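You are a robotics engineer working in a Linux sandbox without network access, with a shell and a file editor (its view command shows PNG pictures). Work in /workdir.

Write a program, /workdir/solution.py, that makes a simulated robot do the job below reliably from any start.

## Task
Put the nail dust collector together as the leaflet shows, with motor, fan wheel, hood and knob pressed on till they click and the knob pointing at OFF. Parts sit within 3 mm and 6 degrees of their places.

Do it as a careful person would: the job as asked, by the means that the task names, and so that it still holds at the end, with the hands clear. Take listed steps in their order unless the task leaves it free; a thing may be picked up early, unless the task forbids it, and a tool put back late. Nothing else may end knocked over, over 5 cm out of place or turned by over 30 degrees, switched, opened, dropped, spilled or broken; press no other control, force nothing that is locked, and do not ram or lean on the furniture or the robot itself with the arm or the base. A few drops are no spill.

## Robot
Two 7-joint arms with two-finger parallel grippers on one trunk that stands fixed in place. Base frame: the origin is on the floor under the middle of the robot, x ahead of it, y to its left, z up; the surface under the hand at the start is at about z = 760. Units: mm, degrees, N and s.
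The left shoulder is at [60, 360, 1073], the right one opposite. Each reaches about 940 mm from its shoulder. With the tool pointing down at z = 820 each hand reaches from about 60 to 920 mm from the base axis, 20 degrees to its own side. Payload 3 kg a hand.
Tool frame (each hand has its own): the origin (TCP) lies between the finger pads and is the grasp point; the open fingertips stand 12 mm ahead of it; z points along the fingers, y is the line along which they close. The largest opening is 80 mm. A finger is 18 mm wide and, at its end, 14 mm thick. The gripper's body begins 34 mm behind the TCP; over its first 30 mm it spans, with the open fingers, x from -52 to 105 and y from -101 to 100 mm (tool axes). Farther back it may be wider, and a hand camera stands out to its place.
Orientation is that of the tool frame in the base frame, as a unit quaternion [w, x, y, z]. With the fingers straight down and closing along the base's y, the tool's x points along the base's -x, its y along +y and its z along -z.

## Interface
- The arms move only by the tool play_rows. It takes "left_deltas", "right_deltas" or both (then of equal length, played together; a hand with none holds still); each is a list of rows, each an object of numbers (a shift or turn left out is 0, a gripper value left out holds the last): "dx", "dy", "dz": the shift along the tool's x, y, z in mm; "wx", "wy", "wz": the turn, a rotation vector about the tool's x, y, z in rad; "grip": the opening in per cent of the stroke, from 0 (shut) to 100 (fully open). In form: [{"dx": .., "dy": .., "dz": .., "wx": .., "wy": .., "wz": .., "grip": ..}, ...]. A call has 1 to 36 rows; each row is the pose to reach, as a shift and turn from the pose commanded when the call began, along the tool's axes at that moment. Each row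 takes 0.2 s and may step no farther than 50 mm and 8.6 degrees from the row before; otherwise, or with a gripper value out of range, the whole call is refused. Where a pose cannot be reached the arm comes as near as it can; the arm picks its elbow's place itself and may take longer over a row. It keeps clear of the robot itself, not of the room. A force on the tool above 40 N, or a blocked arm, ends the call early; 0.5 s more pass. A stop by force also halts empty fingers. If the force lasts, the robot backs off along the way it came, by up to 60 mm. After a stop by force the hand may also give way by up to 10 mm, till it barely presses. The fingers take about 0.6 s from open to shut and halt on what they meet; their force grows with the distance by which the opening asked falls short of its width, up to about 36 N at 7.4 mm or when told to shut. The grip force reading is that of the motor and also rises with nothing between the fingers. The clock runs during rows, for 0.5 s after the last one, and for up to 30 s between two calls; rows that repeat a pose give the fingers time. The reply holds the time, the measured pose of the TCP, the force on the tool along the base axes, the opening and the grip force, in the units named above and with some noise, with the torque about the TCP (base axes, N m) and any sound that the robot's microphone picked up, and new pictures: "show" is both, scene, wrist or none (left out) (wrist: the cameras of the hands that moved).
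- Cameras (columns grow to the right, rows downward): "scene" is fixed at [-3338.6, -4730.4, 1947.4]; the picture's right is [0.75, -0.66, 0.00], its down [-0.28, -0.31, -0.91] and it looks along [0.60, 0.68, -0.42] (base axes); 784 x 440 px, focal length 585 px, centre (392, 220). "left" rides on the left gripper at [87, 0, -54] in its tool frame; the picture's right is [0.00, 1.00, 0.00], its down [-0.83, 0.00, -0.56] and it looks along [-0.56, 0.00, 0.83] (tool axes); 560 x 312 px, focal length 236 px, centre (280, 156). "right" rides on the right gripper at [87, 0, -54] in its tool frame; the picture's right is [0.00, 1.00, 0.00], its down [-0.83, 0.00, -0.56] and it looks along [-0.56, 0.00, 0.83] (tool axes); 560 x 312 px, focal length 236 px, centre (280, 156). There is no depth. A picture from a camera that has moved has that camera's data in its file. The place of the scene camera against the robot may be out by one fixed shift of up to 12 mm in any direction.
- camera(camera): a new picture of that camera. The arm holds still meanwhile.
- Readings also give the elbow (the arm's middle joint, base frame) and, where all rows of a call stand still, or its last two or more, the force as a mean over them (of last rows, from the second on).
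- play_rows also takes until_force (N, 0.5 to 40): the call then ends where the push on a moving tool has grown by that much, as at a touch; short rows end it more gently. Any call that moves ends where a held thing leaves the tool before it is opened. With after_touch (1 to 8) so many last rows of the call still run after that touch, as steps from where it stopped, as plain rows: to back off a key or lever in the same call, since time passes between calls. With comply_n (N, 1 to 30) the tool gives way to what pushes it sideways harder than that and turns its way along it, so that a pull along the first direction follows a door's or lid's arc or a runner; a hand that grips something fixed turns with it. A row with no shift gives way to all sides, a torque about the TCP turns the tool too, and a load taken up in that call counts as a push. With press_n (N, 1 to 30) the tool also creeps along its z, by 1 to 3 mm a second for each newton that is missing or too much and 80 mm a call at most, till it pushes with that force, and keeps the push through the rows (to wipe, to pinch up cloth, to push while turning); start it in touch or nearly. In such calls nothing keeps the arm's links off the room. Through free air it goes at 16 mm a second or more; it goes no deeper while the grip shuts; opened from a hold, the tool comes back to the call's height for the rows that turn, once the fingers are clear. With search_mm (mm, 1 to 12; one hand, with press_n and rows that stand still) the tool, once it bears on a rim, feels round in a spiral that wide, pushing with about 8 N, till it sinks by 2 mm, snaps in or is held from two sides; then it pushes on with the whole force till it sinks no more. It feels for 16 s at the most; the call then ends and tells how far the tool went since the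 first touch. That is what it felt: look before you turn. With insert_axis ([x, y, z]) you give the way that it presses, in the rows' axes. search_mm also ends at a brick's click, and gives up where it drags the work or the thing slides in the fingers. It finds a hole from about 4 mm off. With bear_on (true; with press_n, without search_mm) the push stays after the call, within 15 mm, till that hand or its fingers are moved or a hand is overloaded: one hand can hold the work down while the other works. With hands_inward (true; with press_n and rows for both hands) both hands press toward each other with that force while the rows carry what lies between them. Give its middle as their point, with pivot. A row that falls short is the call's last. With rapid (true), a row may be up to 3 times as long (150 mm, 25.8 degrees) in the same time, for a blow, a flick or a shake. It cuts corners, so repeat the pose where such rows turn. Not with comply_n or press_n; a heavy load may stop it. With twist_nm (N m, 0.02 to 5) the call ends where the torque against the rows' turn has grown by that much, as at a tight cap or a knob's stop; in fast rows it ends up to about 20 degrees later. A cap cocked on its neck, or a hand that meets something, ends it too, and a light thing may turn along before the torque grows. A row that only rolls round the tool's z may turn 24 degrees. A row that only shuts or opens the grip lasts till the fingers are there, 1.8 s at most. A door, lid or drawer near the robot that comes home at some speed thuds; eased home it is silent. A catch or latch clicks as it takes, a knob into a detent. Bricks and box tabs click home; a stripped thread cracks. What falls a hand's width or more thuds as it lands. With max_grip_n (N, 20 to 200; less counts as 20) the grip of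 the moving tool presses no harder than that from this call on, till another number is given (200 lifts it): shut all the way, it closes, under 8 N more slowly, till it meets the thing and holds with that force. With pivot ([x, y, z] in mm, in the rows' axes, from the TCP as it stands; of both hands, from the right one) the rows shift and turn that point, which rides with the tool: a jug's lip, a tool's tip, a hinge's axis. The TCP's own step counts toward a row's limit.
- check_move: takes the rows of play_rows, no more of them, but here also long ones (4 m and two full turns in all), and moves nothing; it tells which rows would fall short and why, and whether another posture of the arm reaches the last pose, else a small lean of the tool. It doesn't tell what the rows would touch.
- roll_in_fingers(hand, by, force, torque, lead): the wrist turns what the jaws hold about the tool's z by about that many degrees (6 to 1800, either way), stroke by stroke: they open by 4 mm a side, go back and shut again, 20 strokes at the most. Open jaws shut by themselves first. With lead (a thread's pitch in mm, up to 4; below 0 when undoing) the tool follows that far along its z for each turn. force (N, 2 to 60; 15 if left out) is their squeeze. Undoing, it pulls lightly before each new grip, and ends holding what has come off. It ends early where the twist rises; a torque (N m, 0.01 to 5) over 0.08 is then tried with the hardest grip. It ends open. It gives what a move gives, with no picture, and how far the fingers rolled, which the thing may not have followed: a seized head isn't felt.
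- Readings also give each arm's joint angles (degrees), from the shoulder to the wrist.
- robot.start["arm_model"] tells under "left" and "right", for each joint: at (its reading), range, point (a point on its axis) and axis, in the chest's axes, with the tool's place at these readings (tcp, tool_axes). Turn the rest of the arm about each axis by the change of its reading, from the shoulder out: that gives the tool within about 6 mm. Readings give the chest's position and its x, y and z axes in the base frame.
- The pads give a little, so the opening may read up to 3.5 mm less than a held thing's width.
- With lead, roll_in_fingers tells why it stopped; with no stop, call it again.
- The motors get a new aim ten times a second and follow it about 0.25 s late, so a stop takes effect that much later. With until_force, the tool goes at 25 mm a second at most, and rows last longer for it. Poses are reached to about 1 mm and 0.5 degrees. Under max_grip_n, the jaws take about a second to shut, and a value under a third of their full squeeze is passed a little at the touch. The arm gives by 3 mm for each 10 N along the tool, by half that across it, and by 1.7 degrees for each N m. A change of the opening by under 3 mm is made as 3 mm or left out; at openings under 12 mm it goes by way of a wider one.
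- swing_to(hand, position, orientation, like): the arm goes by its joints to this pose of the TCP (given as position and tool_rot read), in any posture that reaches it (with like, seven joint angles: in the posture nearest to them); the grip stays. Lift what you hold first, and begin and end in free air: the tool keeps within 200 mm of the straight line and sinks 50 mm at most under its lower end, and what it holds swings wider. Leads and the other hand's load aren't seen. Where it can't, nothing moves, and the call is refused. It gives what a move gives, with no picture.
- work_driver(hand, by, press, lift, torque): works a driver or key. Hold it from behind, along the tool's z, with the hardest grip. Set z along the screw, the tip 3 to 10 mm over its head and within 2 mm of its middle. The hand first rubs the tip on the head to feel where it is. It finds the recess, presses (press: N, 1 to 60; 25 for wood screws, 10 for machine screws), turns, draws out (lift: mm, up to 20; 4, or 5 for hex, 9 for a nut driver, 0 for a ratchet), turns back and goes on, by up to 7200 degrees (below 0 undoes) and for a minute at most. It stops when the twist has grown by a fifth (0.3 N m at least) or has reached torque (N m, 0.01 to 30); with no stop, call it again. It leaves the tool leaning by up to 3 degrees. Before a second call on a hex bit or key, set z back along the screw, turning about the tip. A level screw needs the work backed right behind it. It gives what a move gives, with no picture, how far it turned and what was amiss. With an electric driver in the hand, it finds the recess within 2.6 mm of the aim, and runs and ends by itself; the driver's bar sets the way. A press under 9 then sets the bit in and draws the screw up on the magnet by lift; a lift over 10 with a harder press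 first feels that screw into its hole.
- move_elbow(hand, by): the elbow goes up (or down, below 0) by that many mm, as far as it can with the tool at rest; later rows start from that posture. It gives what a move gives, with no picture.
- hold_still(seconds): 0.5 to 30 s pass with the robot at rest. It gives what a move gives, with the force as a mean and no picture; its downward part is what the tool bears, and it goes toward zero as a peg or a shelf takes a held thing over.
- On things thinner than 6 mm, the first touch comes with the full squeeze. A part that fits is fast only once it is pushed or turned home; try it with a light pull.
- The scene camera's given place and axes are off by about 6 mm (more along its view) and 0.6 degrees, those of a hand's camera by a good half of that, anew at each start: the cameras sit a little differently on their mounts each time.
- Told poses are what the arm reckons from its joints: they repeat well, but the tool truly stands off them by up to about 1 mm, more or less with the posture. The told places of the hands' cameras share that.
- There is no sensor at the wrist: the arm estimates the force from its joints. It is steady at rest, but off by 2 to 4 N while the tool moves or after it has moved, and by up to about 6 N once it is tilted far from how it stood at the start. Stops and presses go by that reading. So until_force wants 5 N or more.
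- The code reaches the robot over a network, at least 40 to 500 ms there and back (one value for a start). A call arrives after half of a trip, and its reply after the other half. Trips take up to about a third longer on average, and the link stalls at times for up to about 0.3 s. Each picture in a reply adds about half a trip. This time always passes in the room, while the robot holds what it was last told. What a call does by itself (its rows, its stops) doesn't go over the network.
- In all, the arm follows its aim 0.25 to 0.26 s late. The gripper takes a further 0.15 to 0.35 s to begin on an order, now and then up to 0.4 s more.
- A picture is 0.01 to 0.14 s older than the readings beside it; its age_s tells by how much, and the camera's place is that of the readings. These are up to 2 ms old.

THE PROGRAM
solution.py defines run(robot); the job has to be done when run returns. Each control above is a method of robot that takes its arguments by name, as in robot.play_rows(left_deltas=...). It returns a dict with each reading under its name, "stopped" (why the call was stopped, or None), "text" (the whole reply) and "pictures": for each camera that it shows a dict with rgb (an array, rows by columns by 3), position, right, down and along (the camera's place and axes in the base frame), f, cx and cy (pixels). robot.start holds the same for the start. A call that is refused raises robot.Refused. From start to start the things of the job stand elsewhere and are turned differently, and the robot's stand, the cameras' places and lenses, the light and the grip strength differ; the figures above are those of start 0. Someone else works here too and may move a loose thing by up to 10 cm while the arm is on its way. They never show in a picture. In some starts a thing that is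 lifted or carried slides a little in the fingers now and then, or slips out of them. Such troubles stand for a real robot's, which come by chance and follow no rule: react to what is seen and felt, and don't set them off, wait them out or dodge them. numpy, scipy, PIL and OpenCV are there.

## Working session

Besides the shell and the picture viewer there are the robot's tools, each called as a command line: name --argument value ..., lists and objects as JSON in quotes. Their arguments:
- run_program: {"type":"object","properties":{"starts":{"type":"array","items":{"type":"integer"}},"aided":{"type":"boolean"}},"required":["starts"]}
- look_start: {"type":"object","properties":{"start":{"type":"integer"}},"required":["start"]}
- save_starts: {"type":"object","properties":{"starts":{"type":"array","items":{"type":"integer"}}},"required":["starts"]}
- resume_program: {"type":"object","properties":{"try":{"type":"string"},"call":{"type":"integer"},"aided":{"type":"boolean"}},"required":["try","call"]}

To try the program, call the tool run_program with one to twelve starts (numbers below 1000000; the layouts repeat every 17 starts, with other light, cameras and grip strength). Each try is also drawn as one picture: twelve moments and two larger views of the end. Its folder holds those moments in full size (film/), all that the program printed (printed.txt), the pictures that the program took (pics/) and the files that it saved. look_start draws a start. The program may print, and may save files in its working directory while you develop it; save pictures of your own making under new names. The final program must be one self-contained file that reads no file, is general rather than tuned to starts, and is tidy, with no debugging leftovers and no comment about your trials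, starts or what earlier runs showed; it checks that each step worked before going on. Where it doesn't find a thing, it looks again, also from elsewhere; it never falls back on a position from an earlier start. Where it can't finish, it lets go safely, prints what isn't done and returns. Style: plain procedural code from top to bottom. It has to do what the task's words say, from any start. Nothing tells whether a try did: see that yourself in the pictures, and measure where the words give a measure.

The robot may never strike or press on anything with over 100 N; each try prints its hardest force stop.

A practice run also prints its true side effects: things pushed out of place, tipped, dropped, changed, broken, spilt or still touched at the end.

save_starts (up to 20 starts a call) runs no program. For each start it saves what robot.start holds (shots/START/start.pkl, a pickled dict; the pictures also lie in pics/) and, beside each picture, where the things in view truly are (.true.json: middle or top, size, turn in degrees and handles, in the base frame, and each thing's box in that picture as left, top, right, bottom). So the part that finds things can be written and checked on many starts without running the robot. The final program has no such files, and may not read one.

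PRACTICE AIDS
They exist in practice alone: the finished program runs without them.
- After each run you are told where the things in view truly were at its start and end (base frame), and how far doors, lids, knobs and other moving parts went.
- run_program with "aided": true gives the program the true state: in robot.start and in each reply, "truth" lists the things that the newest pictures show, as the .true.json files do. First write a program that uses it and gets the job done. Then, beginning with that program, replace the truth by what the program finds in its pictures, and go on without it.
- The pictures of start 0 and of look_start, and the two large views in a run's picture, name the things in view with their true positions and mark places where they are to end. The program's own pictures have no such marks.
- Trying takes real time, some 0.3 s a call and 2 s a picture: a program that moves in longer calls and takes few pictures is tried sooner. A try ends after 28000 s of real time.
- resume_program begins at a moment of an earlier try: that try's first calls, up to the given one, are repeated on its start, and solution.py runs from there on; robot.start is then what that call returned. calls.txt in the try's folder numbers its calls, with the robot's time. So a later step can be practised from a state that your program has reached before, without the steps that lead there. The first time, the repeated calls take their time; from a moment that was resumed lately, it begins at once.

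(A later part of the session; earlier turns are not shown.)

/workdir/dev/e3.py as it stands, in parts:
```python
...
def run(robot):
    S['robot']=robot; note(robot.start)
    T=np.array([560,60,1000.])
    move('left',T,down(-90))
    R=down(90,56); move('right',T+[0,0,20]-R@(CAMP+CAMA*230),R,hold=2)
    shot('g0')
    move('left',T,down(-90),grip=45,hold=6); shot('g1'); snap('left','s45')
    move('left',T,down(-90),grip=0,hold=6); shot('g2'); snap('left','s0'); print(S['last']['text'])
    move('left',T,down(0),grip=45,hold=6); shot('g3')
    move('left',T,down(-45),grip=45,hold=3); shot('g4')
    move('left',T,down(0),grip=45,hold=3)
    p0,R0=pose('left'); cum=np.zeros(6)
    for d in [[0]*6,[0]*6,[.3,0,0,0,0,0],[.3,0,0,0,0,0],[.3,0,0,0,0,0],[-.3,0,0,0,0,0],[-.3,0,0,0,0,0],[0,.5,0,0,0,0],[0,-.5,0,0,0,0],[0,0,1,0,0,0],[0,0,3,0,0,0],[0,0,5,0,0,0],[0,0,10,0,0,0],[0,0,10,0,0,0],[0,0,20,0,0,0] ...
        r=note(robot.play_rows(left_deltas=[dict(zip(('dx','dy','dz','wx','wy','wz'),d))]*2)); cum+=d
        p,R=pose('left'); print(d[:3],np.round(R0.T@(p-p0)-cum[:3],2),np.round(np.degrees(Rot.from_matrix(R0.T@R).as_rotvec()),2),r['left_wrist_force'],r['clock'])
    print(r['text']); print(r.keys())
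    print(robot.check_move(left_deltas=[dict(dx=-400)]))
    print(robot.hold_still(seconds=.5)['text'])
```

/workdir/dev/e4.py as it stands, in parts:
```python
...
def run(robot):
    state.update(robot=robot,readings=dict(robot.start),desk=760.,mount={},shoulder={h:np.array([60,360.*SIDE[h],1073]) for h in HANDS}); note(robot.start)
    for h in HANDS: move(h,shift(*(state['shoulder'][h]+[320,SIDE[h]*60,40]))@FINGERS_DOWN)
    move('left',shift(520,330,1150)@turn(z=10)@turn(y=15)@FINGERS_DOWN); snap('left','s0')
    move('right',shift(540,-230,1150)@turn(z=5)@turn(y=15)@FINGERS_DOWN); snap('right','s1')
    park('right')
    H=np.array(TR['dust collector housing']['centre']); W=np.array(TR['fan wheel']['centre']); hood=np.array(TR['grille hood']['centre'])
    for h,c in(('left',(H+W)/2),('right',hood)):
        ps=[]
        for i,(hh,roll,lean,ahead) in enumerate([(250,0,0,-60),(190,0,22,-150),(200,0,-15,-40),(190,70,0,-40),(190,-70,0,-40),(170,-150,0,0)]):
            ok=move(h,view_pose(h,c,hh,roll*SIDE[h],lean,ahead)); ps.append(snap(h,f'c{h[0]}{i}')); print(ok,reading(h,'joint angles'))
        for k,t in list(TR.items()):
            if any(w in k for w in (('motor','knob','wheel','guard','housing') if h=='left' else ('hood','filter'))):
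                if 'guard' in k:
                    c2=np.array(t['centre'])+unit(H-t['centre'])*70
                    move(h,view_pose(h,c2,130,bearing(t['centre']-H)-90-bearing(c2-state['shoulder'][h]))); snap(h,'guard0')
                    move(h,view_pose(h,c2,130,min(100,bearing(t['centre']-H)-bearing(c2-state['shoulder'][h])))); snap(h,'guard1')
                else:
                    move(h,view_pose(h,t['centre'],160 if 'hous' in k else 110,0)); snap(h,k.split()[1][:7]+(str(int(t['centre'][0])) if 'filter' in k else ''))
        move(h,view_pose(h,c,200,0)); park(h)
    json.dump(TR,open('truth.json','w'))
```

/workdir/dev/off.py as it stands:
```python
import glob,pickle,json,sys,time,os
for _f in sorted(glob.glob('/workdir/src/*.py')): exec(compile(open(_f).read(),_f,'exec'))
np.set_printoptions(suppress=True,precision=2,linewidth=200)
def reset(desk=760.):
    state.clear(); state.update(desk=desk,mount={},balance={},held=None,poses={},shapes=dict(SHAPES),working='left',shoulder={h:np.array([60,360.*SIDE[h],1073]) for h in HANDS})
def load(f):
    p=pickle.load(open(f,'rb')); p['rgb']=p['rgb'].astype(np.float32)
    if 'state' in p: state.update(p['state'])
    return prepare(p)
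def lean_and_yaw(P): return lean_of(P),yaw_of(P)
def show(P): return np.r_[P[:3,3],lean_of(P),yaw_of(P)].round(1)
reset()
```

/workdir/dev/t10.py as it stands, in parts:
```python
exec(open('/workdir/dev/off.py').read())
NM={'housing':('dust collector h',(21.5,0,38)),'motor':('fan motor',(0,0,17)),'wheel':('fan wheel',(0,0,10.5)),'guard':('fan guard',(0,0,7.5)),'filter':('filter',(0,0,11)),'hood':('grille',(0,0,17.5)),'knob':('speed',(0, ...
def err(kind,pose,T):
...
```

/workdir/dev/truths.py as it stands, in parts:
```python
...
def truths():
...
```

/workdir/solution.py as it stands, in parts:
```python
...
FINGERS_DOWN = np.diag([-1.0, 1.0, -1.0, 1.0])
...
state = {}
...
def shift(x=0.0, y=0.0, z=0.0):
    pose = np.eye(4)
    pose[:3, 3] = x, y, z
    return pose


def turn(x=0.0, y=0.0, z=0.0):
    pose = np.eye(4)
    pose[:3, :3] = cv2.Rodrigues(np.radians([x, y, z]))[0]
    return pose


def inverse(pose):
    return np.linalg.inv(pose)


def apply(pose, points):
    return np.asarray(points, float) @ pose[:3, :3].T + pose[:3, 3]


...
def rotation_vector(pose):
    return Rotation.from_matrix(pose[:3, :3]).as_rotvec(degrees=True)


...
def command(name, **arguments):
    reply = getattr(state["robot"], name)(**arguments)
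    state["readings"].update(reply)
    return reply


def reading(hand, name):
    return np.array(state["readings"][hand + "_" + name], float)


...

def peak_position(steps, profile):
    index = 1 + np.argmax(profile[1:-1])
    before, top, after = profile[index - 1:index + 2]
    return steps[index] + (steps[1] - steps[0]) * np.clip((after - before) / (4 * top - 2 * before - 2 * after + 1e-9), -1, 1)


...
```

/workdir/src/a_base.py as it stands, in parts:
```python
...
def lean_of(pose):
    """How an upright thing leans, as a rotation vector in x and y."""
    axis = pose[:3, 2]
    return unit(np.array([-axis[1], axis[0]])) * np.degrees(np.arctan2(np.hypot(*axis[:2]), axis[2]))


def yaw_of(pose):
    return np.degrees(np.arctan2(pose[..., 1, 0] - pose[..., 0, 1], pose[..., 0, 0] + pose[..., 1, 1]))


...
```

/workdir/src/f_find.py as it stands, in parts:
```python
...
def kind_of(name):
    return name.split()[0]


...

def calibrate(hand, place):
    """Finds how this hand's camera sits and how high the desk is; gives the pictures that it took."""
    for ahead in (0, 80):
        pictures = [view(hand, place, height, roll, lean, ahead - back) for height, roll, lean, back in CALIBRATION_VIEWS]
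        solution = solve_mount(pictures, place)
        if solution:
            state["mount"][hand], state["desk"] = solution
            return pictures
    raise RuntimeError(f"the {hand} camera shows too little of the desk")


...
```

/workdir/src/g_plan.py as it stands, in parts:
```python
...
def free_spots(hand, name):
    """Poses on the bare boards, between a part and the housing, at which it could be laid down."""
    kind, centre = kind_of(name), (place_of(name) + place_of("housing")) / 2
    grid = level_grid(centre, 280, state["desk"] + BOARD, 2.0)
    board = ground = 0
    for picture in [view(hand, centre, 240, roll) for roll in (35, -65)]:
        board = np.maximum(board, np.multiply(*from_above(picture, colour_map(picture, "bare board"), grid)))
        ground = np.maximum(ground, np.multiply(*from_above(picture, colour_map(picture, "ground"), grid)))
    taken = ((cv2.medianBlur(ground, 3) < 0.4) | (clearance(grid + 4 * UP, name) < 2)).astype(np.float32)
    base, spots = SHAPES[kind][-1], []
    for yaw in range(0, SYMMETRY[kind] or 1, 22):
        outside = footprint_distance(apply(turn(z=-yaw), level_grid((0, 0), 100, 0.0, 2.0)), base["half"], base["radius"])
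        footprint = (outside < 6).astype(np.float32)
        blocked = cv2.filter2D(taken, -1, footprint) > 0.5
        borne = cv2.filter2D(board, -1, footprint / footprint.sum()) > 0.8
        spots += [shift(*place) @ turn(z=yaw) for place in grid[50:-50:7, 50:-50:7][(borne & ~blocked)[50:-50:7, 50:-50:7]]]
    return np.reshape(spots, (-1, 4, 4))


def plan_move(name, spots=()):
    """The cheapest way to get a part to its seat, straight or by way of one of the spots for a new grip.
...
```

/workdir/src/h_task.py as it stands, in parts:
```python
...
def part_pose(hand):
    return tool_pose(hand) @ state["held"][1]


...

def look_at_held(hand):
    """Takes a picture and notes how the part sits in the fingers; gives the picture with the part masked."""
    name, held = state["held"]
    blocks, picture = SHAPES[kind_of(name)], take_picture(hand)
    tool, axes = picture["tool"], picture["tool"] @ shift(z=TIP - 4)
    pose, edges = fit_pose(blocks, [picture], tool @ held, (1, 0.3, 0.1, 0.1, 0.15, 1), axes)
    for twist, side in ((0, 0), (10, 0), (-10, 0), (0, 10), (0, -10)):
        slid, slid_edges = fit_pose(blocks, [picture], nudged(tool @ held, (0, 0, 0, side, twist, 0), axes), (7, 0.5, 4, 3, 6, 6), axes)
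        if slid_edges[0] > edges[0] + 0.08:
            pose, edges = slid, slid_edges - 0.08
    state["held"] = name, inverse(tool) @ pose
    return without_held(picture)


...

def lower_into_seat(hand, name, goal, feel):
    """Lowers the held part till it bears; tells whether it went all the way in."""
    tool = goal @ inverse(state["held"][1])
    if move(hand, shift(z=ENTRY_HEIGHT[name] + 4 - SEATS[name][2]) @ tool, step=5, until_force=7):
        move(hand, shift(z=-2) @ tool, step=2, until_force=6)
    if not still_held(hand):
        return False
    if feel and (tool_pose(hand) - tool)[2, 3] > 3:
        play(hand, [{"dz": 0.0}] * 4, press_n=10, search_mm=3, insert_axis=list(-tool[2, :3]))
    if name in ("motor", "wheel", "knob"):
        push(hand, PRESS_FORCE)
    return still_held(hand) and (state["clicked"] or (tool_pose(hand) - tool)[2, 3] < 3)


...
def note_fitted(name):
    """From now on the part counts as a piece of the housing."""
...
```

View /workdir/start0/pics/000_left.png

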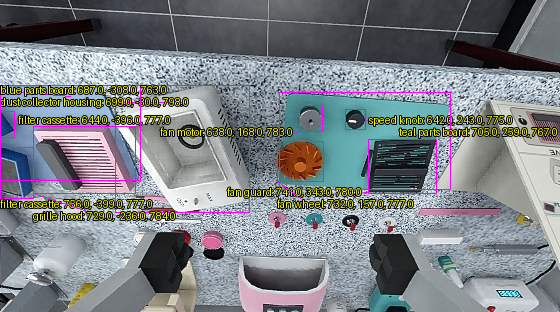

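```bash
cd /workdir && sed -i 's/"bare board"/"board"/' src/g_plan.py && cat > dev/hooks.py <<'EOF'


# ======== development hooks
import pickle, json, time, functools, traceback
np.set_printoptions(suppress=True, precision=2, linewidth=220)
_LOG = open('log.txt', 'w'); _N = [0, 0]; _TR = {}; _DEPTH = [0]
_NM = {'housing': ('dust collector h', (21.5, 0, 38)), 'motor': ('fan motor', (0, 0, 17)), 'wheel': ('fan wheel', (0, 0, 10.5)), 'guard': ('fan guard', (0, 0, 7.5)), 'filter': ('filter', (0, 0, 11)), 'hood': ('grille', (0, 0, 17.5)), 'knob': ('speed', (0, 0, 8.2)), 'leaflet': ('dust collector l', (-210, 0, 132.5))}
def _show(P): return np.r_[P[:3, 3], lean_of(P if P[2, 2] > 0 else P @ FINGERS_DOWN), yaw_of(P if P[2, 2] > 0 else P @ FINGERS_DOWN)].round(1).tolist()
def _fmt(x):
    if isinstance(x, np.ndarray): return str(_show(x)) if x.shape == (4, 4) else (str(x.round(2).tolist()) if x.size < 10 else f'<{x.shape}>')
    if isinstance(x, dict): return f"pic{x['n']}" if 'n' in x and 'rgb' in x else '{' + ', '.join(f'{k}:{_fmt(v)}' for k, v in x.items()) + '}' if len(x) < 8 and 'rings' not in x else '{..}'
    if isinstance(x, (list, tuple)): return '(' + ', '.join(map(_fmt, x)) + ')' if len(x) < 8 else f'<{len(x)}>'
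    if isinstance(x, float): return '%.2f' % x
    return str(x)
def _log(*a): print('  ' * _DEPTH[0] + ' '.join(_fmt(x) for x in a), file=_LOG, flush=True)
def _err(name, pose):
    kind = kind_of(name); c = apply(pose, _NM[kind][1]); ts = [t for t in _TR.get('all', []) if t['name'].startswith(_NM[kind][0])]
    if not ts: return None
    t = min(ts, key=lambda t: np.linalg.norm(c - t['centre'])); per = SYMMETRY[kind] or 1e-3
    return np.r_[c - t['centre'], (yaw_of(pose) - t['yaw'] + per / 2) % per - per / 2].round(1)
class _Robot:
    def __init__(self, robot): self.r = robot; self.start = robot.start; self.Refused = robot.Refused
    def __getattr__(self, what):
        def call(**kw):
            _N[0] += 1
            r = getattr(self.r, what)(**kw)
            if r.get('truth'):
                names = {t['name'] for t in r['truth']}
                _TR['all'] = [t for t in _TR.get('all', []) if t['name'] not in names] + r['truth']
            if what != 'camera':
                h = kw.get('hand') or ('left' if 'left_deltas' in kw else 'right'); rows = kw.get(h + '_deltas', [])
                _log(f"#{_N[0]} t={r['clock']} {what[:5]} {h[0]} n={len(rows)}", *(f'{k}={v}' for k, v in kw.items() if 'deltas' not in k), 'p', r[h + '_position'], 'F', r[h + '_wrist_force'], 'w', r[h + '_width'],
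                     *(['HEARD', r.get('heard'), r['text'].split('heard')[1][:40].replace('\n', '|')] if 'heard' in r['text'] else []), *(['STOP', r['stopped']] if r['stopped'] else []),
                     *[l for l in r['text'].split('\n') if ('short' in l or 'slid' in l or 'sank' in l) and 'stopped' not in l])
            return r
        return call
def _wrap(name, after=None):
    f = globals()[name]
    def g(*a, **k):
        _log('>', name, *a, *(f'{x}={_fmt(y)}' for x, y in k.items())); _DEPTH[0] += 1; t = time.process_time()
        try: r = f(*a, **k)
        finally: _DEPTH[0] -= 1
        _log('<', name, r, *(after(r, *a) if after else ()), '%.1fs' % (time.process_time() - t)); return r
    globals()[name] = g
_take = take_picture
def _state(): return {k: v for k, v in state.items() if k not in ('robot', 'readings')}
def take_picture(hand):
    p = _take(hand); _N[1] += 1; p['n'] = _N[1]
    q = {k: p[k] for k in ('hand', 'told', 'told_f', 'centre', 'tool', 'opening', 'n')}; q['rgb'] = p['rgb'].astype(np.uint8); q['state'] = _state(); q['truth'] = _TR.get('all')
    pickle.dump(q, open('p%03d.pkl' % _N[1], 'wb')); _log(f'#{_N[0]} pic{_N[1]}', hand, p['tool'], 'q', reading(hand, 'joint angles').round()); return p
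_fit = fit_pose; _QUIET = [0]
def fit_pose(blocks, pictures, guess, slack, axes=None):
    r = _fit(blocks, pictures, guess, slack, axes)
    if not _QUIET[0]: _log('fit', pictures, 'moved', np.r_[r[0][:3, 3] - guess[:3, 3], rotation_vector(r[0] @ inverse(guess))].round(1), r[1])
    return r
_match = match
def match(*a, **k):
    _QUIET[0] += 1
    try: return _match(*a, **k)
    finally: _QUIET[0] -= 1
def _pose_note(name): return (state['poses'][name], 'ERR', _err(name, state['poses'][name])) if name in state['poses'] else ()
def _held_note(hand): return ('held', state['held'][1] , 'ERR', _err(state['held'][0], part_pose(hand))) if state['held'] else ()
_AFTER = {'sight': lambda r, n, *a: _pose_note(n), 'measure': lambda r, h, n: _pose_note(n), 'look_at_held': lambda r, h: _held_note(h),
          'calibrate': lambda r, h, *a: (state['mount'].get(h), state['desk']), 'line_up': lambda r, h, *a: _pose_note('housing'),
          'lower_into_seat': lambda r, h, *a: (inverse(state['poses']['housing']) @ part_pose(h),) if state['held'] else ()}
for _n in ('sight look_around calibrate measure settled free_spots plan_move pick_up look_at_held set_down line_up push lower_into_seat press_home in_place let_go bring_to_seat find_housing').split():
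    if _n in globals(): _wrap(_n, _AFTER.get(_n))
_install = install
def install(name):
    if '_SAVED' in globals() and name in _SAVED['done']: return
    pickle.dump({'state': _state(), 'call': _N[0], 'done': list(SEATS)[:list(SEATS).index(name)]}, open('before_%s.pk' % name.replace(' ', ''), 'wb'))
    _log('=====', name, 'after call', _N[0]); return _install(name)
_survey = survey
def survey():
    if '_SAVED' not in globals(): return _survey()
    state.update({k: v for k, v in _SAVED['state'].items() if k != 'shapes'}); _N[0] = _SAVED['call']
    for n in _SAVED['done']: state['poses'][n] = np.eye(4); note_fitted(n)
    state['readings'].update(state['robot'].hold_still(seconds=0.5))
_run = run
def run(robot):
    try: _run(_Robot(robot))
    except Exception: _log(traceback.format_exc()); print(traceback.format_exc()[-600:])
    print('calls', _N, 'cpu %.0f' % time.process_time())
EOF
cat > dev/mk.sh <<'EOF'
#!/bin/sh
# mk.sh [saved state file]: builds solution.py with the development hooks
cd /workdir; cat src/*.py > solution.py
if [ -n "$1" ]; then python3 -c "
import sys,pickle
d=pickle.load(open('$1','rb')); d['state'].pop('shapes',None); print('import pickle; _SAVED = pickle.loads(%r)'%pickle.dumps(d)); print('resume at call',d['call'],file=sys.stderr)" >> solution.py; fi
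cat dev/hooks.py >> solution.py; python3 -m py_compile solution.py
EOF
chmod +x dev/mk.sh
cat > dev/t20.py <<'EOF'
exec(open('/workdir/dev/t10.py').read().split("if __name__")[0])
sys.path.insert(0,'dev'); from truths import truths
TT=truths()
def set_truth(T):
    reset(); n=0
    for k,t in T.items():
        for kind,(nm,off) in NM.items():
            if k.startswith(nm):
                P=shift(*t['centre'])@turn(z=t['yaw'])@shift(*-np.array(off))
                if kind=='filter': n+=1; kind=f'filter {n}'
                state['poses'][kind]=P
    state['desk']=state['poses']['housing'][2,3]
if __name__=='__main__':
  for s in [int(a) for a in sys.argv[1:]] or [*range(17),36,38]:
    set_truth(TT[s]); out=[]
    for name in SEATS:
        if name not in state['poses']: out.append(name+' ?'); state['poses'][name]=np.eye(4); note_fitted(name); continue
        t0=time.time(); p=plan_move(name); state['working']=p['hand']
        out.append('%s %s %.1f l%.0f s%.0f'%(name[0],p['hand'][0],p['cost'],np.linalg.norm(lean_of(p['grip']@FINGERS_DOWN)),np.linalg.norm(lean_of(p['tip'])))); note_fitted(name)
    print(s,' | '.join(out),'%.1fs'%(time.time()-t0))
EOF
python3 dev/t20.py
```

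```text
0 m l 0.0 l0 s0 | w l 0.0 l0 s0 | g l 0.0 l0 s0 | f r 0.5 l0 s0 | f r 0.1 l0 s0 | h r 0.0 l0 s0 | k l 2.7 l12 s0 0.0s
1 m l 0.0 l0 s0 | w l 0.0 l0 s0 | g l 0.1 l0 s0 | f l 1.0 l6 s0 | f r 2.0 l12 s0 | h l 1.2 l6 s0 | k l 0.7 l0 s0 0.0s
2 m r 0.5 l0 s0 | w r 0.2 l0 s0 | g l 2.1 l6 s0 | f r 0.7 l0 s0 | f r 0.0 l0 s0 | h r 0.3 l0 s0 | k r 0.7 l6 s0 0.0s
3 m l 0.0 l0 s0 | w l 0.0 l0 s0 | g l 0.0 l0 s0 | f l 7.4 l12 s5 | f l inf l24 s0 | h l 0.7 l0 s0 | k l 0.3 l0 s0 0.0s
4 m l 0.0 l0 s0 | w l 0.0 l0 s0 | g l 0.0 l0 s0 | f l 2.1 l12 s0 | f r 10.2 l24 s0 | h l 1.0 l0 s0 | k l 0.3 l0 s0 0.0s
5 m l 3.9 l12 s0 | w l 3.8 l18 s0 | g l 2.0 l12 s0 | f r 1.0 l6 s0 | f r 0.1 l0 s0 | h r 0.7 l0 s0 | k l 6.9 l18 s0 0.0s
6 m l 0.0 l0 s0 | w l 0.0 l0 s0 | g l 0.0 l0 s0 | f r 0.6 l0 s0 | f r 0.0 l0 s0 | h r 0.0 l0 s0 | k l 1.4 l0 s0 0.0s
7 m l 0.0 l0 s0 | w l 0.0 l0 s0 | g l 0.0 l0 s0 | f l 0.4 l6 s0 | f r 0.6 l0 s0 | h l 2.9 l6 s5 | k l 0.4 l0 s0 0.0s
8 m l 0.0 l0 s0 | w l 0.0 l0 s0 | g l 0.0 l0 s0 | f l 4.9 l12 s5 | f r 1.7 l6 s0 | h r 0.9 l6 s0 | k l 0.5 l0 s0 0.0s
9 m l 0.0 l0 s0 | w l 0.0 l0 s0 | g l 0.0 l0 s0 | f r 0.7 l0 s0 | f r 0.1 l0 s0 | h r 0.0 l0 s0 | k l 0.5 l0 s0 0.0s
10 motor ? | w l 0.0 l0 s0 | g l 0.0 l0 s0 | f l 0.4 l6 s0 | f l 0.0 l0 s0 | h l 2.5 l0 s0 | knob ? 0.1s
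11 m l 0.0 l0 s0 | w l 0.0 l0 s0 | g l 0.0 l0 s0 | f r 0.6 l0 s0 | f r 0.1 l0 s0 | h l inf l24 s0 | k l 0.0 l0 s0 0.0s
12 m r 2.2 l6 s0 | w l 6.2 l18 s0 | g l 21.2 l18 s14 | f r 0.7 l0 s0 | f r 0.1 l0 s0 | h r 0.3 l0 s0 | k r 6.4 l18 s0 0.0s
13 m l 1.4 l12 s0 | w l 2.0 l12 s0 | g l 1.4 l6 s0 | f r 4.2 l12 s0 | f r 1.0 l6 s0 | h l inf l24 s0 | k l 5.4 l18 s0 0.0s
14 m l 0.0 l0 s0 | w l 0.0 l0 s0 | g l 0.0 l0 s0 | f l 0.0 l0 s0 | f l 5.4 l12 s5 | h l 0.0 l0 s0 | k l 0.0 l0 s0 0.0s
15 m l 0.0 l0 s0 | w l 0.0 l0 s0 | g l 0.0 l0 s0 | f l 0.0 l0 s0 | f r 4.6 l12 s0 | h l 0.5 l0 s0 | k l 0.0 l0 s0 0.0s
16 m l 0.0 l0 s0 | w l 1.4 l6 s0 | g l 0.9 l6 s0 | f r 0.5 l0 s0 | f l inf l24 s0 | h r 1.6 l6 s0 | k l 5.9 l18 s0 0.0s
36 m l 0.0 l0 s0 | w l 0.0 l0 s0 | g l 0.0 l0 s0 | f l 0.0 l0 s0 | f l 0.4 l6 s0 | h l 0.3 l0 s0 | knob ? 0.1s
38 m r 0.5 l0 s0 | w r 0.0 l0 s0 | g r 7.7 l18 s5 | f r 0.0 l0 s0 | f r 0.0 l0 s0 | h r 1.7 l0 s0 | k r 0.1 l0 s0 0.0s
```

```bash
cd /workdir && dev/mk.sh
```

```text
(no output)
```

run_program --starts '[0]' --aided true

```text
start 0: the program ran to its end; ended at 533 s after 259 calls; force stops 0; side effects: none; picture: runs/015_start0/film.png
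truly, at the start (base frame, mm): dust collector housing middle [699.0, -30.0, 798.0], turned 13.0 degrees; fan guard middle [741.0, 343.0, 780.0], turned -174.0 degrees; filter cassette middle [644.0, -396.0, 777.0], turned 0.0 degrees; filter cassette middle [756.0, -399.0, 777.0], turned 65.0 degrees; fan motor middle [638.0, 168.0, 783.0], turned -94.0 degrees; fan wheel middle [732.0, 157.0, 777.0], turned 131.0 degrees; grille hood middle [729.0, -236.0, 784.0], turned 0.0 degrees; speed knob middle [642.0, 243.0, 775.0], turned -4.0 degrees; teal parts board middle [705.0, 259.0, 767.0], turned -94.0 degrees; blue parts board middle [687.0, -308.0, 763.0], turned -90.0 degrees
truly, at the end (base frame, mm): dust collector housing middle [698.0, -30.0, 798.0], turned 13.0 degrees; grille hood middle [677.0, -35.0, 844.0], turned 13.0 degrees; speed knob middle [774.0, -29.0, 835.0], turned 13.0 degrees
truly, parts that move: acetone pump slides from 0 (shut) to 8 (open) mm: -0 at the start, -0 to -0 on the way, -0 at the end
Fitted the motor.
Fitted the wheel.
Fitted the guard.
Fitted the filter 1.
Fitted the filter 2.
Fitted the hood.
Fitted the knob.
calls [259, 66] cpu 59
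```

```bash
cd /workdir && grep -v '^ *>' runs/015_start0/log.txt | sed 's/the force on the tool changed.*/UF/' | cut -c1-200 | head -190
```

```text
#1 t=3.2 play_ r n=13 p (320.00, -469.30, 1123.40) F (0.90, 0.00, -0.30) w 80.00
#2 t=6.0 play_ l n=11 p (465.40, 294.80, 1150.20) F (-0.10, -0.50, -0.10) w 80.00
#3 pic1 left [465.4, 294.8, 1150.2, -1.2, -7.8, -7.8] q [15.0, -32.0, -5.0, 140.0, -3.0, 64.0, 4.0]
#4 t=8.9 play_ l n=11 p (320.40, 469.90, 1122.80) F (0.60, -0.50, 0.00) w 80.00
#5 t=11.7 play_ r n=11 p (465.40, -294.60, 1150.10) F (-0.70, -0.90, 0.90) w 80.00
#6 pic2 right [465.4, -294.6, 1150.1, 1.1, -7.7, 8.0] q [4.0, -32.0, 4.0, 140.0, 2.0, 64.0, -1.0]
< sight True [681.4, -28.5, 759.8, -0.0, 0.0, 13.6] ERR [3.3, 6.5, -0.2, 0.6] 4.9s
< sight True [731.4, 158.1, 770.8, 1.1, 0.9, -0.7] ERR [-0.5, 0.9, 4.3, 0.0] 0.2s
< sight True [728.9, -230.0, 769.8, 0.0, 0.2, -0.6] ERR [-0.1, 6.0, 3.3, -0.6] 2.3s
  #7 t=22.2 play_ r n=12 p (669.70, -241.00, 1010.80) F (-1.50, 0.30, -0.10) w 80.00
  #8 pic3 right [669.7, -241.0, 1010.8, 0.0, -0.5, 9.9] q [5.0, 16.0, 6.0, 107.0, -2.0, 57.0, 2.0]
  #9 t=24.4 play_ r n=7 p (581.10, -256.80, 950.40) F (0.10, -0.10, 0.20) w 80.00
  #10 pic4 right [581.1, -256.8, 950.4, 3.9, -21.3, 10.2] q [5.0, 2.0, 6.0, 145.0, -2.0, 12.0, 3.0]
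  #11 t=26.9 play_ r n=9 p (689.80, -236.70, 960.10) F (-0.10, -0.30, -0.10) w 80.00
  #12 pic5 right [689.8, -236.7, 960.1, -2.4, 14.4, 10.1] q [6.0, 31.0, 6.0, 88.0, -3.0, 75.0, 2.0]
  #13 t=30.5 play_ r n=14 p (689.60, -236.80, 950.20) F (-0.90, 0.00, 0.00) w 80.00
  #14 pic6 right [689.6, -236.8, 950.2, -0.1, 0.1, -59.8] q [15.0, 24.0, -5.0, 105.0, 2.0, 52.0, 70.0]
  #15 t=35.8 play_ r n=23 p (689.30, -237.50, 949.60) F (-0.10, 0.50, 0.70) w 80.00
  #16 pic7 right [689.3, -237.5, 949.6, -0.1, 0.2, 80.3] q [-3.0, 24.0, 16.0, 105.0, -8.0, 52.0, -64.0]
  #17 t=39.6 play_ r n=15 p (729.50, -229.80, 930.60) F (-0.50, 0.30, 0.50) w 80.00
  #18 pic8 right [729.5, -229.8, 930.6, 0.1, 0.1, 159.9] q [-12.0, 35.0, 28.0, 94.0, -18.0, 56.0, -138.0]
< calibrate (pic3, pic4, pic5, pic6, pic7, pic8) [-1.95, 0.74, -4.42, 0.36, -0.32, 0.33, -0.03] 760.27 1.4s
  #19 t=46.7 play_ r n=26 p (319.60, -470.90, 1121.70) F (0.10, 0.20, -0.70) w 80.00
  #20 t=51.5 play_ l n=21 p (651.50, 87.70, 1012.20) F (-0.30, 0.60, 0.00) w 80.00
  #21 pic9 left [651.5, 87.7, 1012.2, -0.2, 0.3, -22.6] q [24.0, 21.0, 1.0, 99.0, 0.0, 60.0, 2.0]
  #22 t=53.6 play_ l n=7 p (568.10, 123.20, 949.50) F (0.00, -0.10, -0.20) w 80.00
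  #23 pic10 left [568.1, 123.2, 949.5, -8.6, -20.6, -22.5] q [24.0, 6.0, 0.0, 140.0, -4.0, 12.0, 6.0]
  #24 t=56.2 play_ l n=9 p (669.10, 79.70, 960.30) F (0.10, 0.20, -0.30) w 80.00
  #25 pic11 left [669.1, 79.7, 960.3, 6.0, 13.9, -22.9] q [24.0, 38.0, 2.0, 78.0, -0.0, 80.0, 2.0]
  #26 t=59.7 play_ l n=14 p (670.10, 79.90, 949.80) F (-0.50, -0.10, 1.00) w 80.00
  #27 pic12 left [670.1, 79.9, 949.8, 0.2, -0.2, 47.2] q [35.0, 29.0, -12.0, 97.0, 7.0, 55.0, 68.0]
  #28 t=65.1 play_ l n=23 p (669.50, 80.50, 951.20) F (-0.10, -0.50, 0.50) w 80.00
  #29 pic13 left [669.5, 80.5, 951.2, -0.2, 0.2, -92.4] q [14.0, 29.0, 12.0, 97.0, -6.0, 55.0, -64.0]
  #30 t=68.9 play_ l n=15 p (705.80, 64.10, 929.80) F (-0.40, 0.00, 1.00) w 80.00
  #31 pic14 left [705.8, 64.1, 929.8, -0.1, -0.1, -172.7] q [7.0, 39.0, 23.0, 86.0, -17.0, 58.0, -139.0]
< calibrate (pic9, pic10, pic11, pic12, pic13, pic14) [1.51, -1.36, 0.18, 0.22, -0.26, -0.3, -0.01] 760.72 1.4s
< sight True [677.8, -34.7, 761.6, 0.0, 0.0, 13.2] ERR [-0.3, 0.3, 1.6, 0.2] 7.3s
< sight True [638.0, 167.5, 766.8, -0.7, 0.2, 1.0] ERR [0.0, -0.3, 0.8, 0.0] 2.5s
< sight True [731.5, 156.9, 766.9, -0.4, 0.2, -0.8] ERR [-0.4, -0.0, 0.4, 0.0] 0.6s
< sight True [741.5, 343.9, 772.6, 5.8, -0.2, 5.9] ERR [0.5, 0.1, 0.1, -0.1] 7.3s
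< sight True [644.4, -395.0, 766.8, 0.4, -0.0, 0.6] ERR [0.4, 0.9, 0.8, 0.6] 4.8s
< sight True [756.1, -398.4, 766.7, 0.6, 0.2, 65.2] ERR [0.2, 0.5, 0.7, 0.2] 4.4s
< sight True [729.0, -234.6, 767.7, -0.2, 0.0, -0.4] ERR [0.0, 1.5, 1.2, -0.4] 4.0s
< sight True [641.7, 242.9, 766.9, 0.1, 0.1, -4.2] ERR [-0.3, -0.1, 0.1, -0.2] 3.1s
#32 t=106.2 play_ l n=33 p (722.90, 230.00, 1091.00) F (0.20, -0.60, -0.20) w 80.00
#33 pic15 left [722.9, 230.0, 1091.0, 0.0, -0.1, 34.6] q [18.0, 22.0, -9.0, 85.0, 3.0, 72.0, 44.0]
< sight True [707.7, 448.0, 760.7, 0.0, -0.0, -95.6] ERR None 0.3s
===== motor after call 33
  < plan_move {cost:0.64, hand:left, grip:[-0.6, 1.1, 35.9, -5.2, -3.0, -60.0], tip:[0.0, 0.0, 0.0, -0.0, 0.0, 0.0], spot:None} 0.6s
    #34 t=110.1 play_ l n=11 p (637.30, 167.80, 901.00) F (0.90, -0.70, 0.60) w 80.00
    #35 pic16 left [637.3, 167.8, 901.0, 0.1, 0.0, 18.6] q [22.0, 23.0, -4.0, 114.0, 2.0, 43.0, 36.0]
    #36 t=114.5 play_ l n=18 p (638.10, 167.40, 900.70) F (0.90, 0.50, 0.20) w 80.00
    #37 pic17 left [638.1, 167.4, 900.7, -0.1, -0.1, -82.1] q [8.0, 23.0, 11.0, 114.0, -6.0, 43.0, -60.0]
    < settled (0.72, [638.1, 167.8, 766.7, 0.0, 0.0, 0.9]) 0.2s
    < sight True [637.9, 168.1, 766.7, 0.8, 0.6, -0.4] ERR [0.0, -0.1, 0.7, -0.0] 0.2s
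    < settled (0.70, [638.1, 167.8, 766.7, 0.0, 0.0, -0.7]) 0.1s
  < measure None [638.1, 167.8, 766.7, 0.0, 0.0, 0.9] ERR [0.1, -0.2, 0.7, -0.0] 0.7s
  < plan_move {cost:0.64, hand:left, grip:[-0.6, 1.1, 35.9, -5.2, -3.0, -60.0], tip:[0.0, 0.0, 0.0, -0.0, 0.0, 0.0], spot:None} 0.6s
    #38 t=117.4 play_ l n=3 p (638.10, 167.40, 900.80) F (1.00, 0.40, 0.20) w 50.00
    #39 t=119.8 play_ l n=9 p (637.40, 169.90, 824.70) F (-0.10, -0.60, 1.30) w 50.00
    #40 pic18 left [637.4, 169.9, 824.7, -4.9, -3.1, -59.0] q [9.0, 30.0, 9.0, 118.0, -1.0, 28.0, -42.0]
    fit (pic18) moved [0.1, 0.0, -0.0, 0.0, 0.0, 0.0] [0.8]
    #41 t=121.6 play_ l n=3 p (637.40, 169.90, 824.80) F (-0.10, -0.70, 1.20) w 19.90
    #42 t=123.5 play_ l n=7 until_force=7 p (637.60, 168.50, 802.50) F (-0.30, 0.70, 1.80) w 19.90
    #43 t=125.1 play_ l n=3 p (637.50, 168.60, 802.50) F (-0.40, 0.70, 1.30) w 4.90
    #44 t=126.5 play_ l n=4 p (637.40, 168.10, 824.20) F (0.70, 0.00, -2.20) w 4.90
  < pick_up True 0.1s
    #45 t=128.0 play_ l n=4 p (637.40, 168.60, 895.30) F (-0.50, 0.30, -1.60) w 4.90
    #46 t=130.6 play_ l n=10 p (677.10, -34.00, 891.70) F (-0.50, -0.90, -0.20) w 4.90
      #47 pic19 left [677.1, -34.0, 891.7, -5.3, -2.7, -61.8] q [23.0, 42.0, 11.0, 86.0, -6.0, 48.0, -27.0]
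      fit (pic19) moved [0.2, -0.2, 0.0, 0.0, 0.0, -0.0] [0.88]
      fit (pic19) moved [0.2, 0.1, -0.7, 2.1, 0.8, -0.1] [0.91]
      fit (pic19) moved [2.5, -3.9, -1.2, -6.1, -3.8, -0.4] [0.88]
      fit (pic19) moved [-2.1, 4.3, -0.9, 10.5, 5.2, -0.0] [0.91]
      fit (pic19) moved [3.7, 1.4, -1.8, 5.9, -5.9, -2.9] [0.89]
      fit (pic19) moved [-3.3, -1.7, -1.0, -2.0, 7.6, 3.0] [0.94]
    < look_at_held pic19 held [2.5, 0.0, 35.7, -0.0, 6.0, -60.0] ERR [-0.3, -1.1, -0.1, -0.0] 0.1s
    fit (pic19) moved [-0.2, -1.2, -0.6, -0.0, 0.0, 0.2] [0.64]
  < line_up [677.6, -35.8, 768.6, 0.0, 0.0, -1.6] [677.6, -35.8, 761.0, 0.0, 0.0, 13.4] ERR [-0.5, -0.8, 1.0, 0.4] 0.1s
    #48 t=134.8 play_ l n=17 until_force=7 p (677.40, -34.50, 814.90) F (-1.30, -1.50, 0.20) w 4.90
    #49 t=137.2 play_ l n=8 until_force=6 p (677.60, -35.00, 805.80) F (0.10, 1.10, 0.70) w 4.90 STOP stopped in row 8 (left hand): UF
      #50 t=138.6 play_ l n=4 p (678.00, -35.00, 805.70) F (-1.70, 2.50, 5.90) w 4.90
      #51 t=140.0 play_ l n=4 p (677.90, -34.90, 805.20) F (-1.00, 1.40, 10.10) w 4.90
      #52 t=141.4 play_ l n=4 p (677.90, -34.70, 804.70) F (-1.90, 3.70, 14.00) w 5.10
      #53 t=142.8 play_ l n=4 p (677.90, -34.70, 804.70) F (-5.40, 4.50, 19.60) w 5.10
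      #54 t=144.2 play_ l n=4 p (677.60, -34.40, 803.80) F (-5.40, 4.50, 22.50) w 5.10 HEARD snap : snap
      #55 t=145.6 play_ l n=4 p (677.60, -34.40, 803.80) F (0.20, -0.10, 1.20) w 5.10
    < push None 0.0s
  < lower_into_seat True [0.6, 0.1, 7.0, -0.1, 0.1, -15.3] 0.0s
    #56 t=147.0 play_ l n=3 p (677.60, -34.40, 803.80) F (0.20, -0.20, 1.10) w 14.20
    #57 t=148.3 play_ l n=4 p (677.50, -34.60, 825.40) F (0.30, -0.80, -1.40) w 14.20
    #58 t=149.8 play_ l n=4 p (678.00, -34.90, 900.90) F (0.20, -0.40, 0.20) w 14.20
  < let_go None 0.0s
< bring_to_seat True 2.2s
  #59 t=152.9 play_ l n=13 p (677.30, -35.50, 951.20) F (1.00, 0.30, -0.90) w 14.20
  #60 t=154.9 play_ l n=3 p (677.30, -35.50, 951.10) F (0.90, 0.10, -0.80) w 80.00
  #61 pic20 left [677.3, -35.5, 951.1, -0.1, -0.2, 4.7] q [34.0, 40.0, -1.0, 78.0, 1.0, 62.0, 37.0]
  #62 t=159.3 play_ l n=18 p (677.10, -35.80, 950.40) F (-0.50, -1.20, 0.60) w 80.00
  #63 pic21 left [677.1, -35.8, 950.4, 0.2, 0.1, -95.1] q [21.0, 41.0, 16.0, 77.0, -12.0, 64.0, -56.0]
  fit (pic20, pic21) moved [-0.3, 0.1, 0.4, 0.1, -0.0, 0.0] [0.8, 0.89]
< in_place True 0.1s
===== wheel after call 63
  < plan_move {cost:0.36, hand:left, grip:[-0.6, 1.1, 28.7, -5.2, -3.0, -60.0], tip:[0.0, 0.0, 0.0, -0.0, 0.0, 0.0], spot:None} 0.5s
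    #64 t=162.8 play_ l n=10 p (732.10, 156.70, 900.10) F (-0.20, -0.60, -0.50) w 80.00
    #65 pic22 left [732.1, 156.7, 900.1, -0.2, 0.3, -80.6] q [8.0, 38.0, 11.0, 89.0, -8.0, 54.0, -59.0]
    #66 t=167.1 play_ l n=18 p (732.20, 156.90, 900.90) F (0.00, 0.90, 0.10) w 80.00
    #67 pic23 left [732.2, 156.9, 900.9, -0.0, 0.1, 19.3] q [22.0, 38.0, -6.0, 89.0, 5.0, 53.0, 33.0]
    < settled (0.91, [731.8, 156.9, 766.8, 0.0, -0.0, -0.7]) 0.1s
    < sight True [731.8, 156.9, 766.7, 0.1, -0.1, 1.4] ERR [-0.2, -0.2, 0.2, -0.0] 0.1s
    < settled (0.91, [731.8, 156.9, 766.7, 0.0, -0.0, 2.4]) 0.1s
  < measure None [731.8, 156.9, 766.8, 0.0, -0.0, -0.7] ERR [-0.2, -0.1, 0.3, -0.0] 0.4s
  < plan_move {cost:0.36, hand:left, grip:[-0.6, 1.1, 28.7, -5.2, -3.0, -60.0], tip:[0.0, 0.0, 0.0, -0.0, 0.0, 0.0], spot:None} 0.5s
    #68 t=169.7 play_ l n=3 p (732.20, 156.90, 901.00) F (0.20, 0.90, 0.10) w 50.00
    #69 t=173.7 play_ l n=17 p (730.90, 158.20, 816.90) F (0.70, -0.60, 0.50) w 50.00
    #70 pic24 left [730.9, 158.2, 816.9, -5.3, -3.4, -60.6] q [9.0, 44.0, 8.0, 94.0, -2.0, 37.0, -44.0]
    fit (pic24) moved [-0.1, -0.0, -0.0, -0.0, -0.0, 0.2] [0.83]
    #71 t=175.3 play_ l n=3 p (730.80, 158.20, 816.90) F (0.80, -0.70, 0.50) w 34.00
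    #72 t=177.3 play_ l n=7 until_force=7 p (730.90, 157.70, 795.50) F (-0.80, -1.00, 2.20) w 34.00
    #73 t=178.7 play_ l n=3 p (730.90, 157.80, 795.50) F (-1.00, -1.10, 2.30) w 20.30
    #74 t=180.1 play_ l n=4 p (731.80, 157.80, 817.40) F (-0.50, 0.60, -0.30) w 20.50
  < pick_up True 0.1s
    #75 t=181.4 play_ l n=4 p (731.40, 158.20, 887.80) F (-0.80, 0.00, -0.50) w 20.30
    #76 t=184.0 play_ l n=10 p (677.40, -35.40, 884.30) F (0.30, -0.50, 0.30) w 20.30
      #77 pic25 left [677.4, -35.4, 884.3, -5.3, -3.1, -61.6] q [24.0, 42.0, 10.0, 86.0, -6.0, 47.0, -27.0]
      fit (pic25) moved [-0.3, 0.4, -0.1, 0.0, 0.0, 0.0] [0.71]
      fit (pic25) moved [-0.2, -0.0, -0.6, -0.2, 0.1, -0.1] [0.77]
      fit (pic25) moved [1.4, -3.2, -0.8, -8.8, -4.6, 0.5] [0.77]
      fit (pic25) moved [-1.9, 3.1, -1.0, 8.5, 4.8, 0.4] [0.77]
      fit (pic25) moved [2.9, 1.7, -0.9, 4.3, -8.5, -2.8] [0.79]
      fit (pic25) moved [-3.4, -1.8, -0.8, -5.2, 8.5, 2.4] [0.76]
    < look_at_held pic25 held [1.9, -0.3, 29.3, 0.4, 6.1, -56.2] ERR [-0.1, -0.5, 0.5, 0.0] 0.1s
    fit (pic25) moved [0.2, -0.2, -0.1, -0.0, 0.0, -0.2] [0.65]
    #78 t=185.3 play_ l n=2 p (676.60, -34.50, 884.80) F (0.50, -0.50, 0.30) w 20.30
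      #79 pic26 left [676.6, -34.5, 884.8, -4.8, -3.6, -58.0] q [25.0, 42.0, 9.0, 87.0, -6.0, 46.0, -23.0]
      fit (pic26) moved [0.1, 0.1, -0.0, 0.0, -0.0, -0.1] [0.79]
      fit (pic26) moved [0.2, 0.0, 0.1, -0.1, -0.5, 0.0] [0.75]
      fit (pic26) moved [2.1, -3.1, -0.2, -8.4, -5.7, -0.2] [0.77]
      fit (pic26) moved [-1.8, 3.1, -0.3, 8.3, 4.7, 0.2] [0.77]
      fit (pic26) moved [3.3, 1.9, -0.4, 4.9, -8.8, -3.2] [0.8]
      fit (pic26) moved [-2.9, -2.0, -0.3, -5.5, 7.6, 2.5] [0.71]
    < look_at_held pic26 held [2.0, -0.2, 29.3, 0.4, 6.1, -56.1] ERR [0.3, -0.4, 1.0, -0.0] 0.1s
    fit (pic26) moved [-0.0, 0.1, -0.1, -0.0, -0.0, -0.0] [0.69]
  < line_up [677.8, -35.9, 790.8, 0.0, 0.0, -1.8] [677.8, -35.9, 760.8, 0.0, 0.0, 13.2] ERR [-0.3, -0.9, 0.8, 0.2] 0.3s
    #80 t=188.3 play_ l n=11 until_force=7 p (677.70, -35.30, 836.80) F (-0.40, -0.10, -0.30) w 20.30
    #81 t=191.0 play_ l n=11 until_force=6 p (677.40, -35.10, 821.70) F (0.80, -0.60, 1.00) w 20.30 STOP stopped in row 10 (left hand): UF
      #82 t=192.4 play_ l n=4 p (677.50, -35.00, 821.40) F (-0.70, 0.70, 5.90) w 20.30
      #83 t=193.8 play_ l n=4 p (677.50, -34.90, 821.20) F (-0.40, 0.00, 10.30) w 20.30
      #84 t=195.2 play_ l n=4 p (677.40, -34.70, 821.20) F (-2.90, 1.50, 15.60) w 20.30
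      #85 t=196.5 play_ l n=4 p (677.40, -34.70, 821.10) F (-2.90, 1.10, 19.80) w 20.30
      #86 t=197.9 play_ l n=4 p (677.30, -34.50, 819.90) F (-3.60, 4.00, 22.00) w 20.30 HEARD snap : snap
      #87 t=199.3 play_ l n=4 p (677.30, -34.50, 819.90) F (3.80, -2.80, 0.40) w 20.30
    < push None 0.0s
  < lower_into_seat True [0.5, 0.4, 29.7, -0.0, -0.4, -14.6] 0.0s
    #88 t=200.9 play_ l n=3 p (677.20, -34.50, 819.60) F (-0.30, 0.00, 0.60) w 28.30
    #89 t=202.3 play_ l n=4 p (676.60, -34.10, 841.90) F (0.30, 0.10, -0.80) w 28.30
    #90 t=203.5 play_ l n=3 p (676.60, -33.50, 900.40) F (0.40, -0.40, 0.30) w 28.30
  < let_go None 0.0s
< bring_to_seat True 1.8s
  #91 t=206.5 play_ l n=12 p (677.70, -35.90, 950.60) F (-0.40, 0.20, 0.30) w 28.30
  #92 t=208.2 play_ l n=3 p (677.70, -35.90, 950.60) F (-0.30, 0.00, 0.30) w 80.00
  #93 pic27 left [677.7, -35.9, 950.6, -0.3, 0.1, 4.4] q [34.0, 40.0, -2.0, 78.0, 2.0, 62.0, 36.0]
  #94 t=212.6 play_ l n=18 p (678.20, -35.80, 950.70) F (0.50, -0.50, 0.00) w 80.00
  #95 pic28 left [678.2, -35.8, 950.7, -0.0, -0.2, -95.1] q [22.0, 41.0, 15.0, 77.0, -11.0, 63.0, -57.0]
  fit (pic27, pic28) moved [-0.4, -0.1, 0.2, -0.4, 0.4, -0.0] [0.85, 0.88]
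< in_place True 0.1s
===== guard after call 95
  < plan_move {cost:1.58, hand:left, grip:[0.0, 1.3, 17.4, -6.0, 0.0, -90.0], tip:[0.0, 0.0, 0.0, -0.0, 0.0, 0.0], spot:None} 0.1s
    #96 t=216.3 play_ l n=14 p (735.10, 278.40, 901.50) F (-0.70, -0.40, 0.00) w 80.00
    #97 pic29 left [735.1, 278.4, 901.5, -0.1, -0.2, -33.5] q [6.0, 34.0, 1.0, 96.0, -1.0, 50.0, -26.0]
    #98 t=220.7 play_ l n=18 p (734.90, 277.40, 899.90) F (0.00, 0.60, -1.00) w 80.00
    #99 pic30 left [734.9, 277.4, 899.9, 0.0, 0.2, 66.7] q [22.0, 35.0, -18.0, 96.0, 13.0, 51.0, 66.0]
    < settled (0.78, [741.7, 343.8, 772.5, 6.1, -0.5, 5.8]) 0.2s
    < sight True [741.8, 343.8, 772.5, 6.2, -0.5, 5.8] ERR [0.7, 0.0, -0.1, -0.2] 0.5s
    < settled (0.78, [741.8, 343.8, 772.5, 6.1, -0.5, 5.8]) 0.2s
  < measure None [741.7, 343.8, 772.5, 6.1, -0.5, 5.8] ERR [0.7, 0.0, -0.1, -0.2] 0.9s
  < plan_move {cost:1.71, hand:left, grip:[0.0, 1.3, 17.4, -6.0, 0.0, -90.0], tip:[0.0, 0.0, 0.0, -0.0, 0.0, 0.0], spot:None} 0.1s
    #100 t=223.4 play_ l n=3 p (734.90, 277.40, 899.90) F (-0.20, 0.60, -0.90) w 50.00
    #101 t=229.6 play_ l n=28 p (741.30, 342.30, 812.00) F (-0.30, -0.10, 0.40) w 50.00
    #102 pic31 left [741.3, 342.3, 812.0, 0.0, -1.0, -84.2] q [-5.0, 43.0, 8.0, 96.0, -8.0, 41.0, -78.0]
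    fit (pic31) moved [-0.1, -0.4, -0.0, 0.0, 0.0, -0.0] [0.54]
    #103 t=231.3 play_ l n=3 p (741.30, 342.00, 812.00) F (-0.50, 0.20, 0.20) w 23.90
    #104 t=233.3 play_ l n=7 until_force=7 p (741.60, 343.30, 790.20) F (-0.40, -0.70, -0.50) w 23.90
    #105 t=234.9 play_ l n=3 p (741.60, 343.20, 790.20) F (-0.20, -0.70, -0.30) w 13.10
    #106 t=236.4 play_ l n=4 p (741.40, 340.20, 811.60) F (0.00, 0.00, -1.00) w 13.10
  < pick_up True 0.1s
    #107 t=238.0 play_ l n=5 p (734.70, 277.80, 881.50) F (0.00, 0.00, 0.40) w 13.10
    #108 t=241.4 play_ l n=14 p (678.00, -34.90, 873.20) F (0.20, 0.00, 0.80) w 13.10
      #109 pic32 left [678.0, -34.9, 873.2, -5.9, -1.5, -76.9] q [22.0, 44.0, 12.0, 85.0, -6.0, 48.0, -43.0]
      fit (pic32) moved [0.0, -0.0, 0.1, -0.1, -0.0, -0.0] [0.85]
      fit (pic32) moved [0.0, -0.0, 0.2, -0.1, -0.0, -0.0] [0.86]
```

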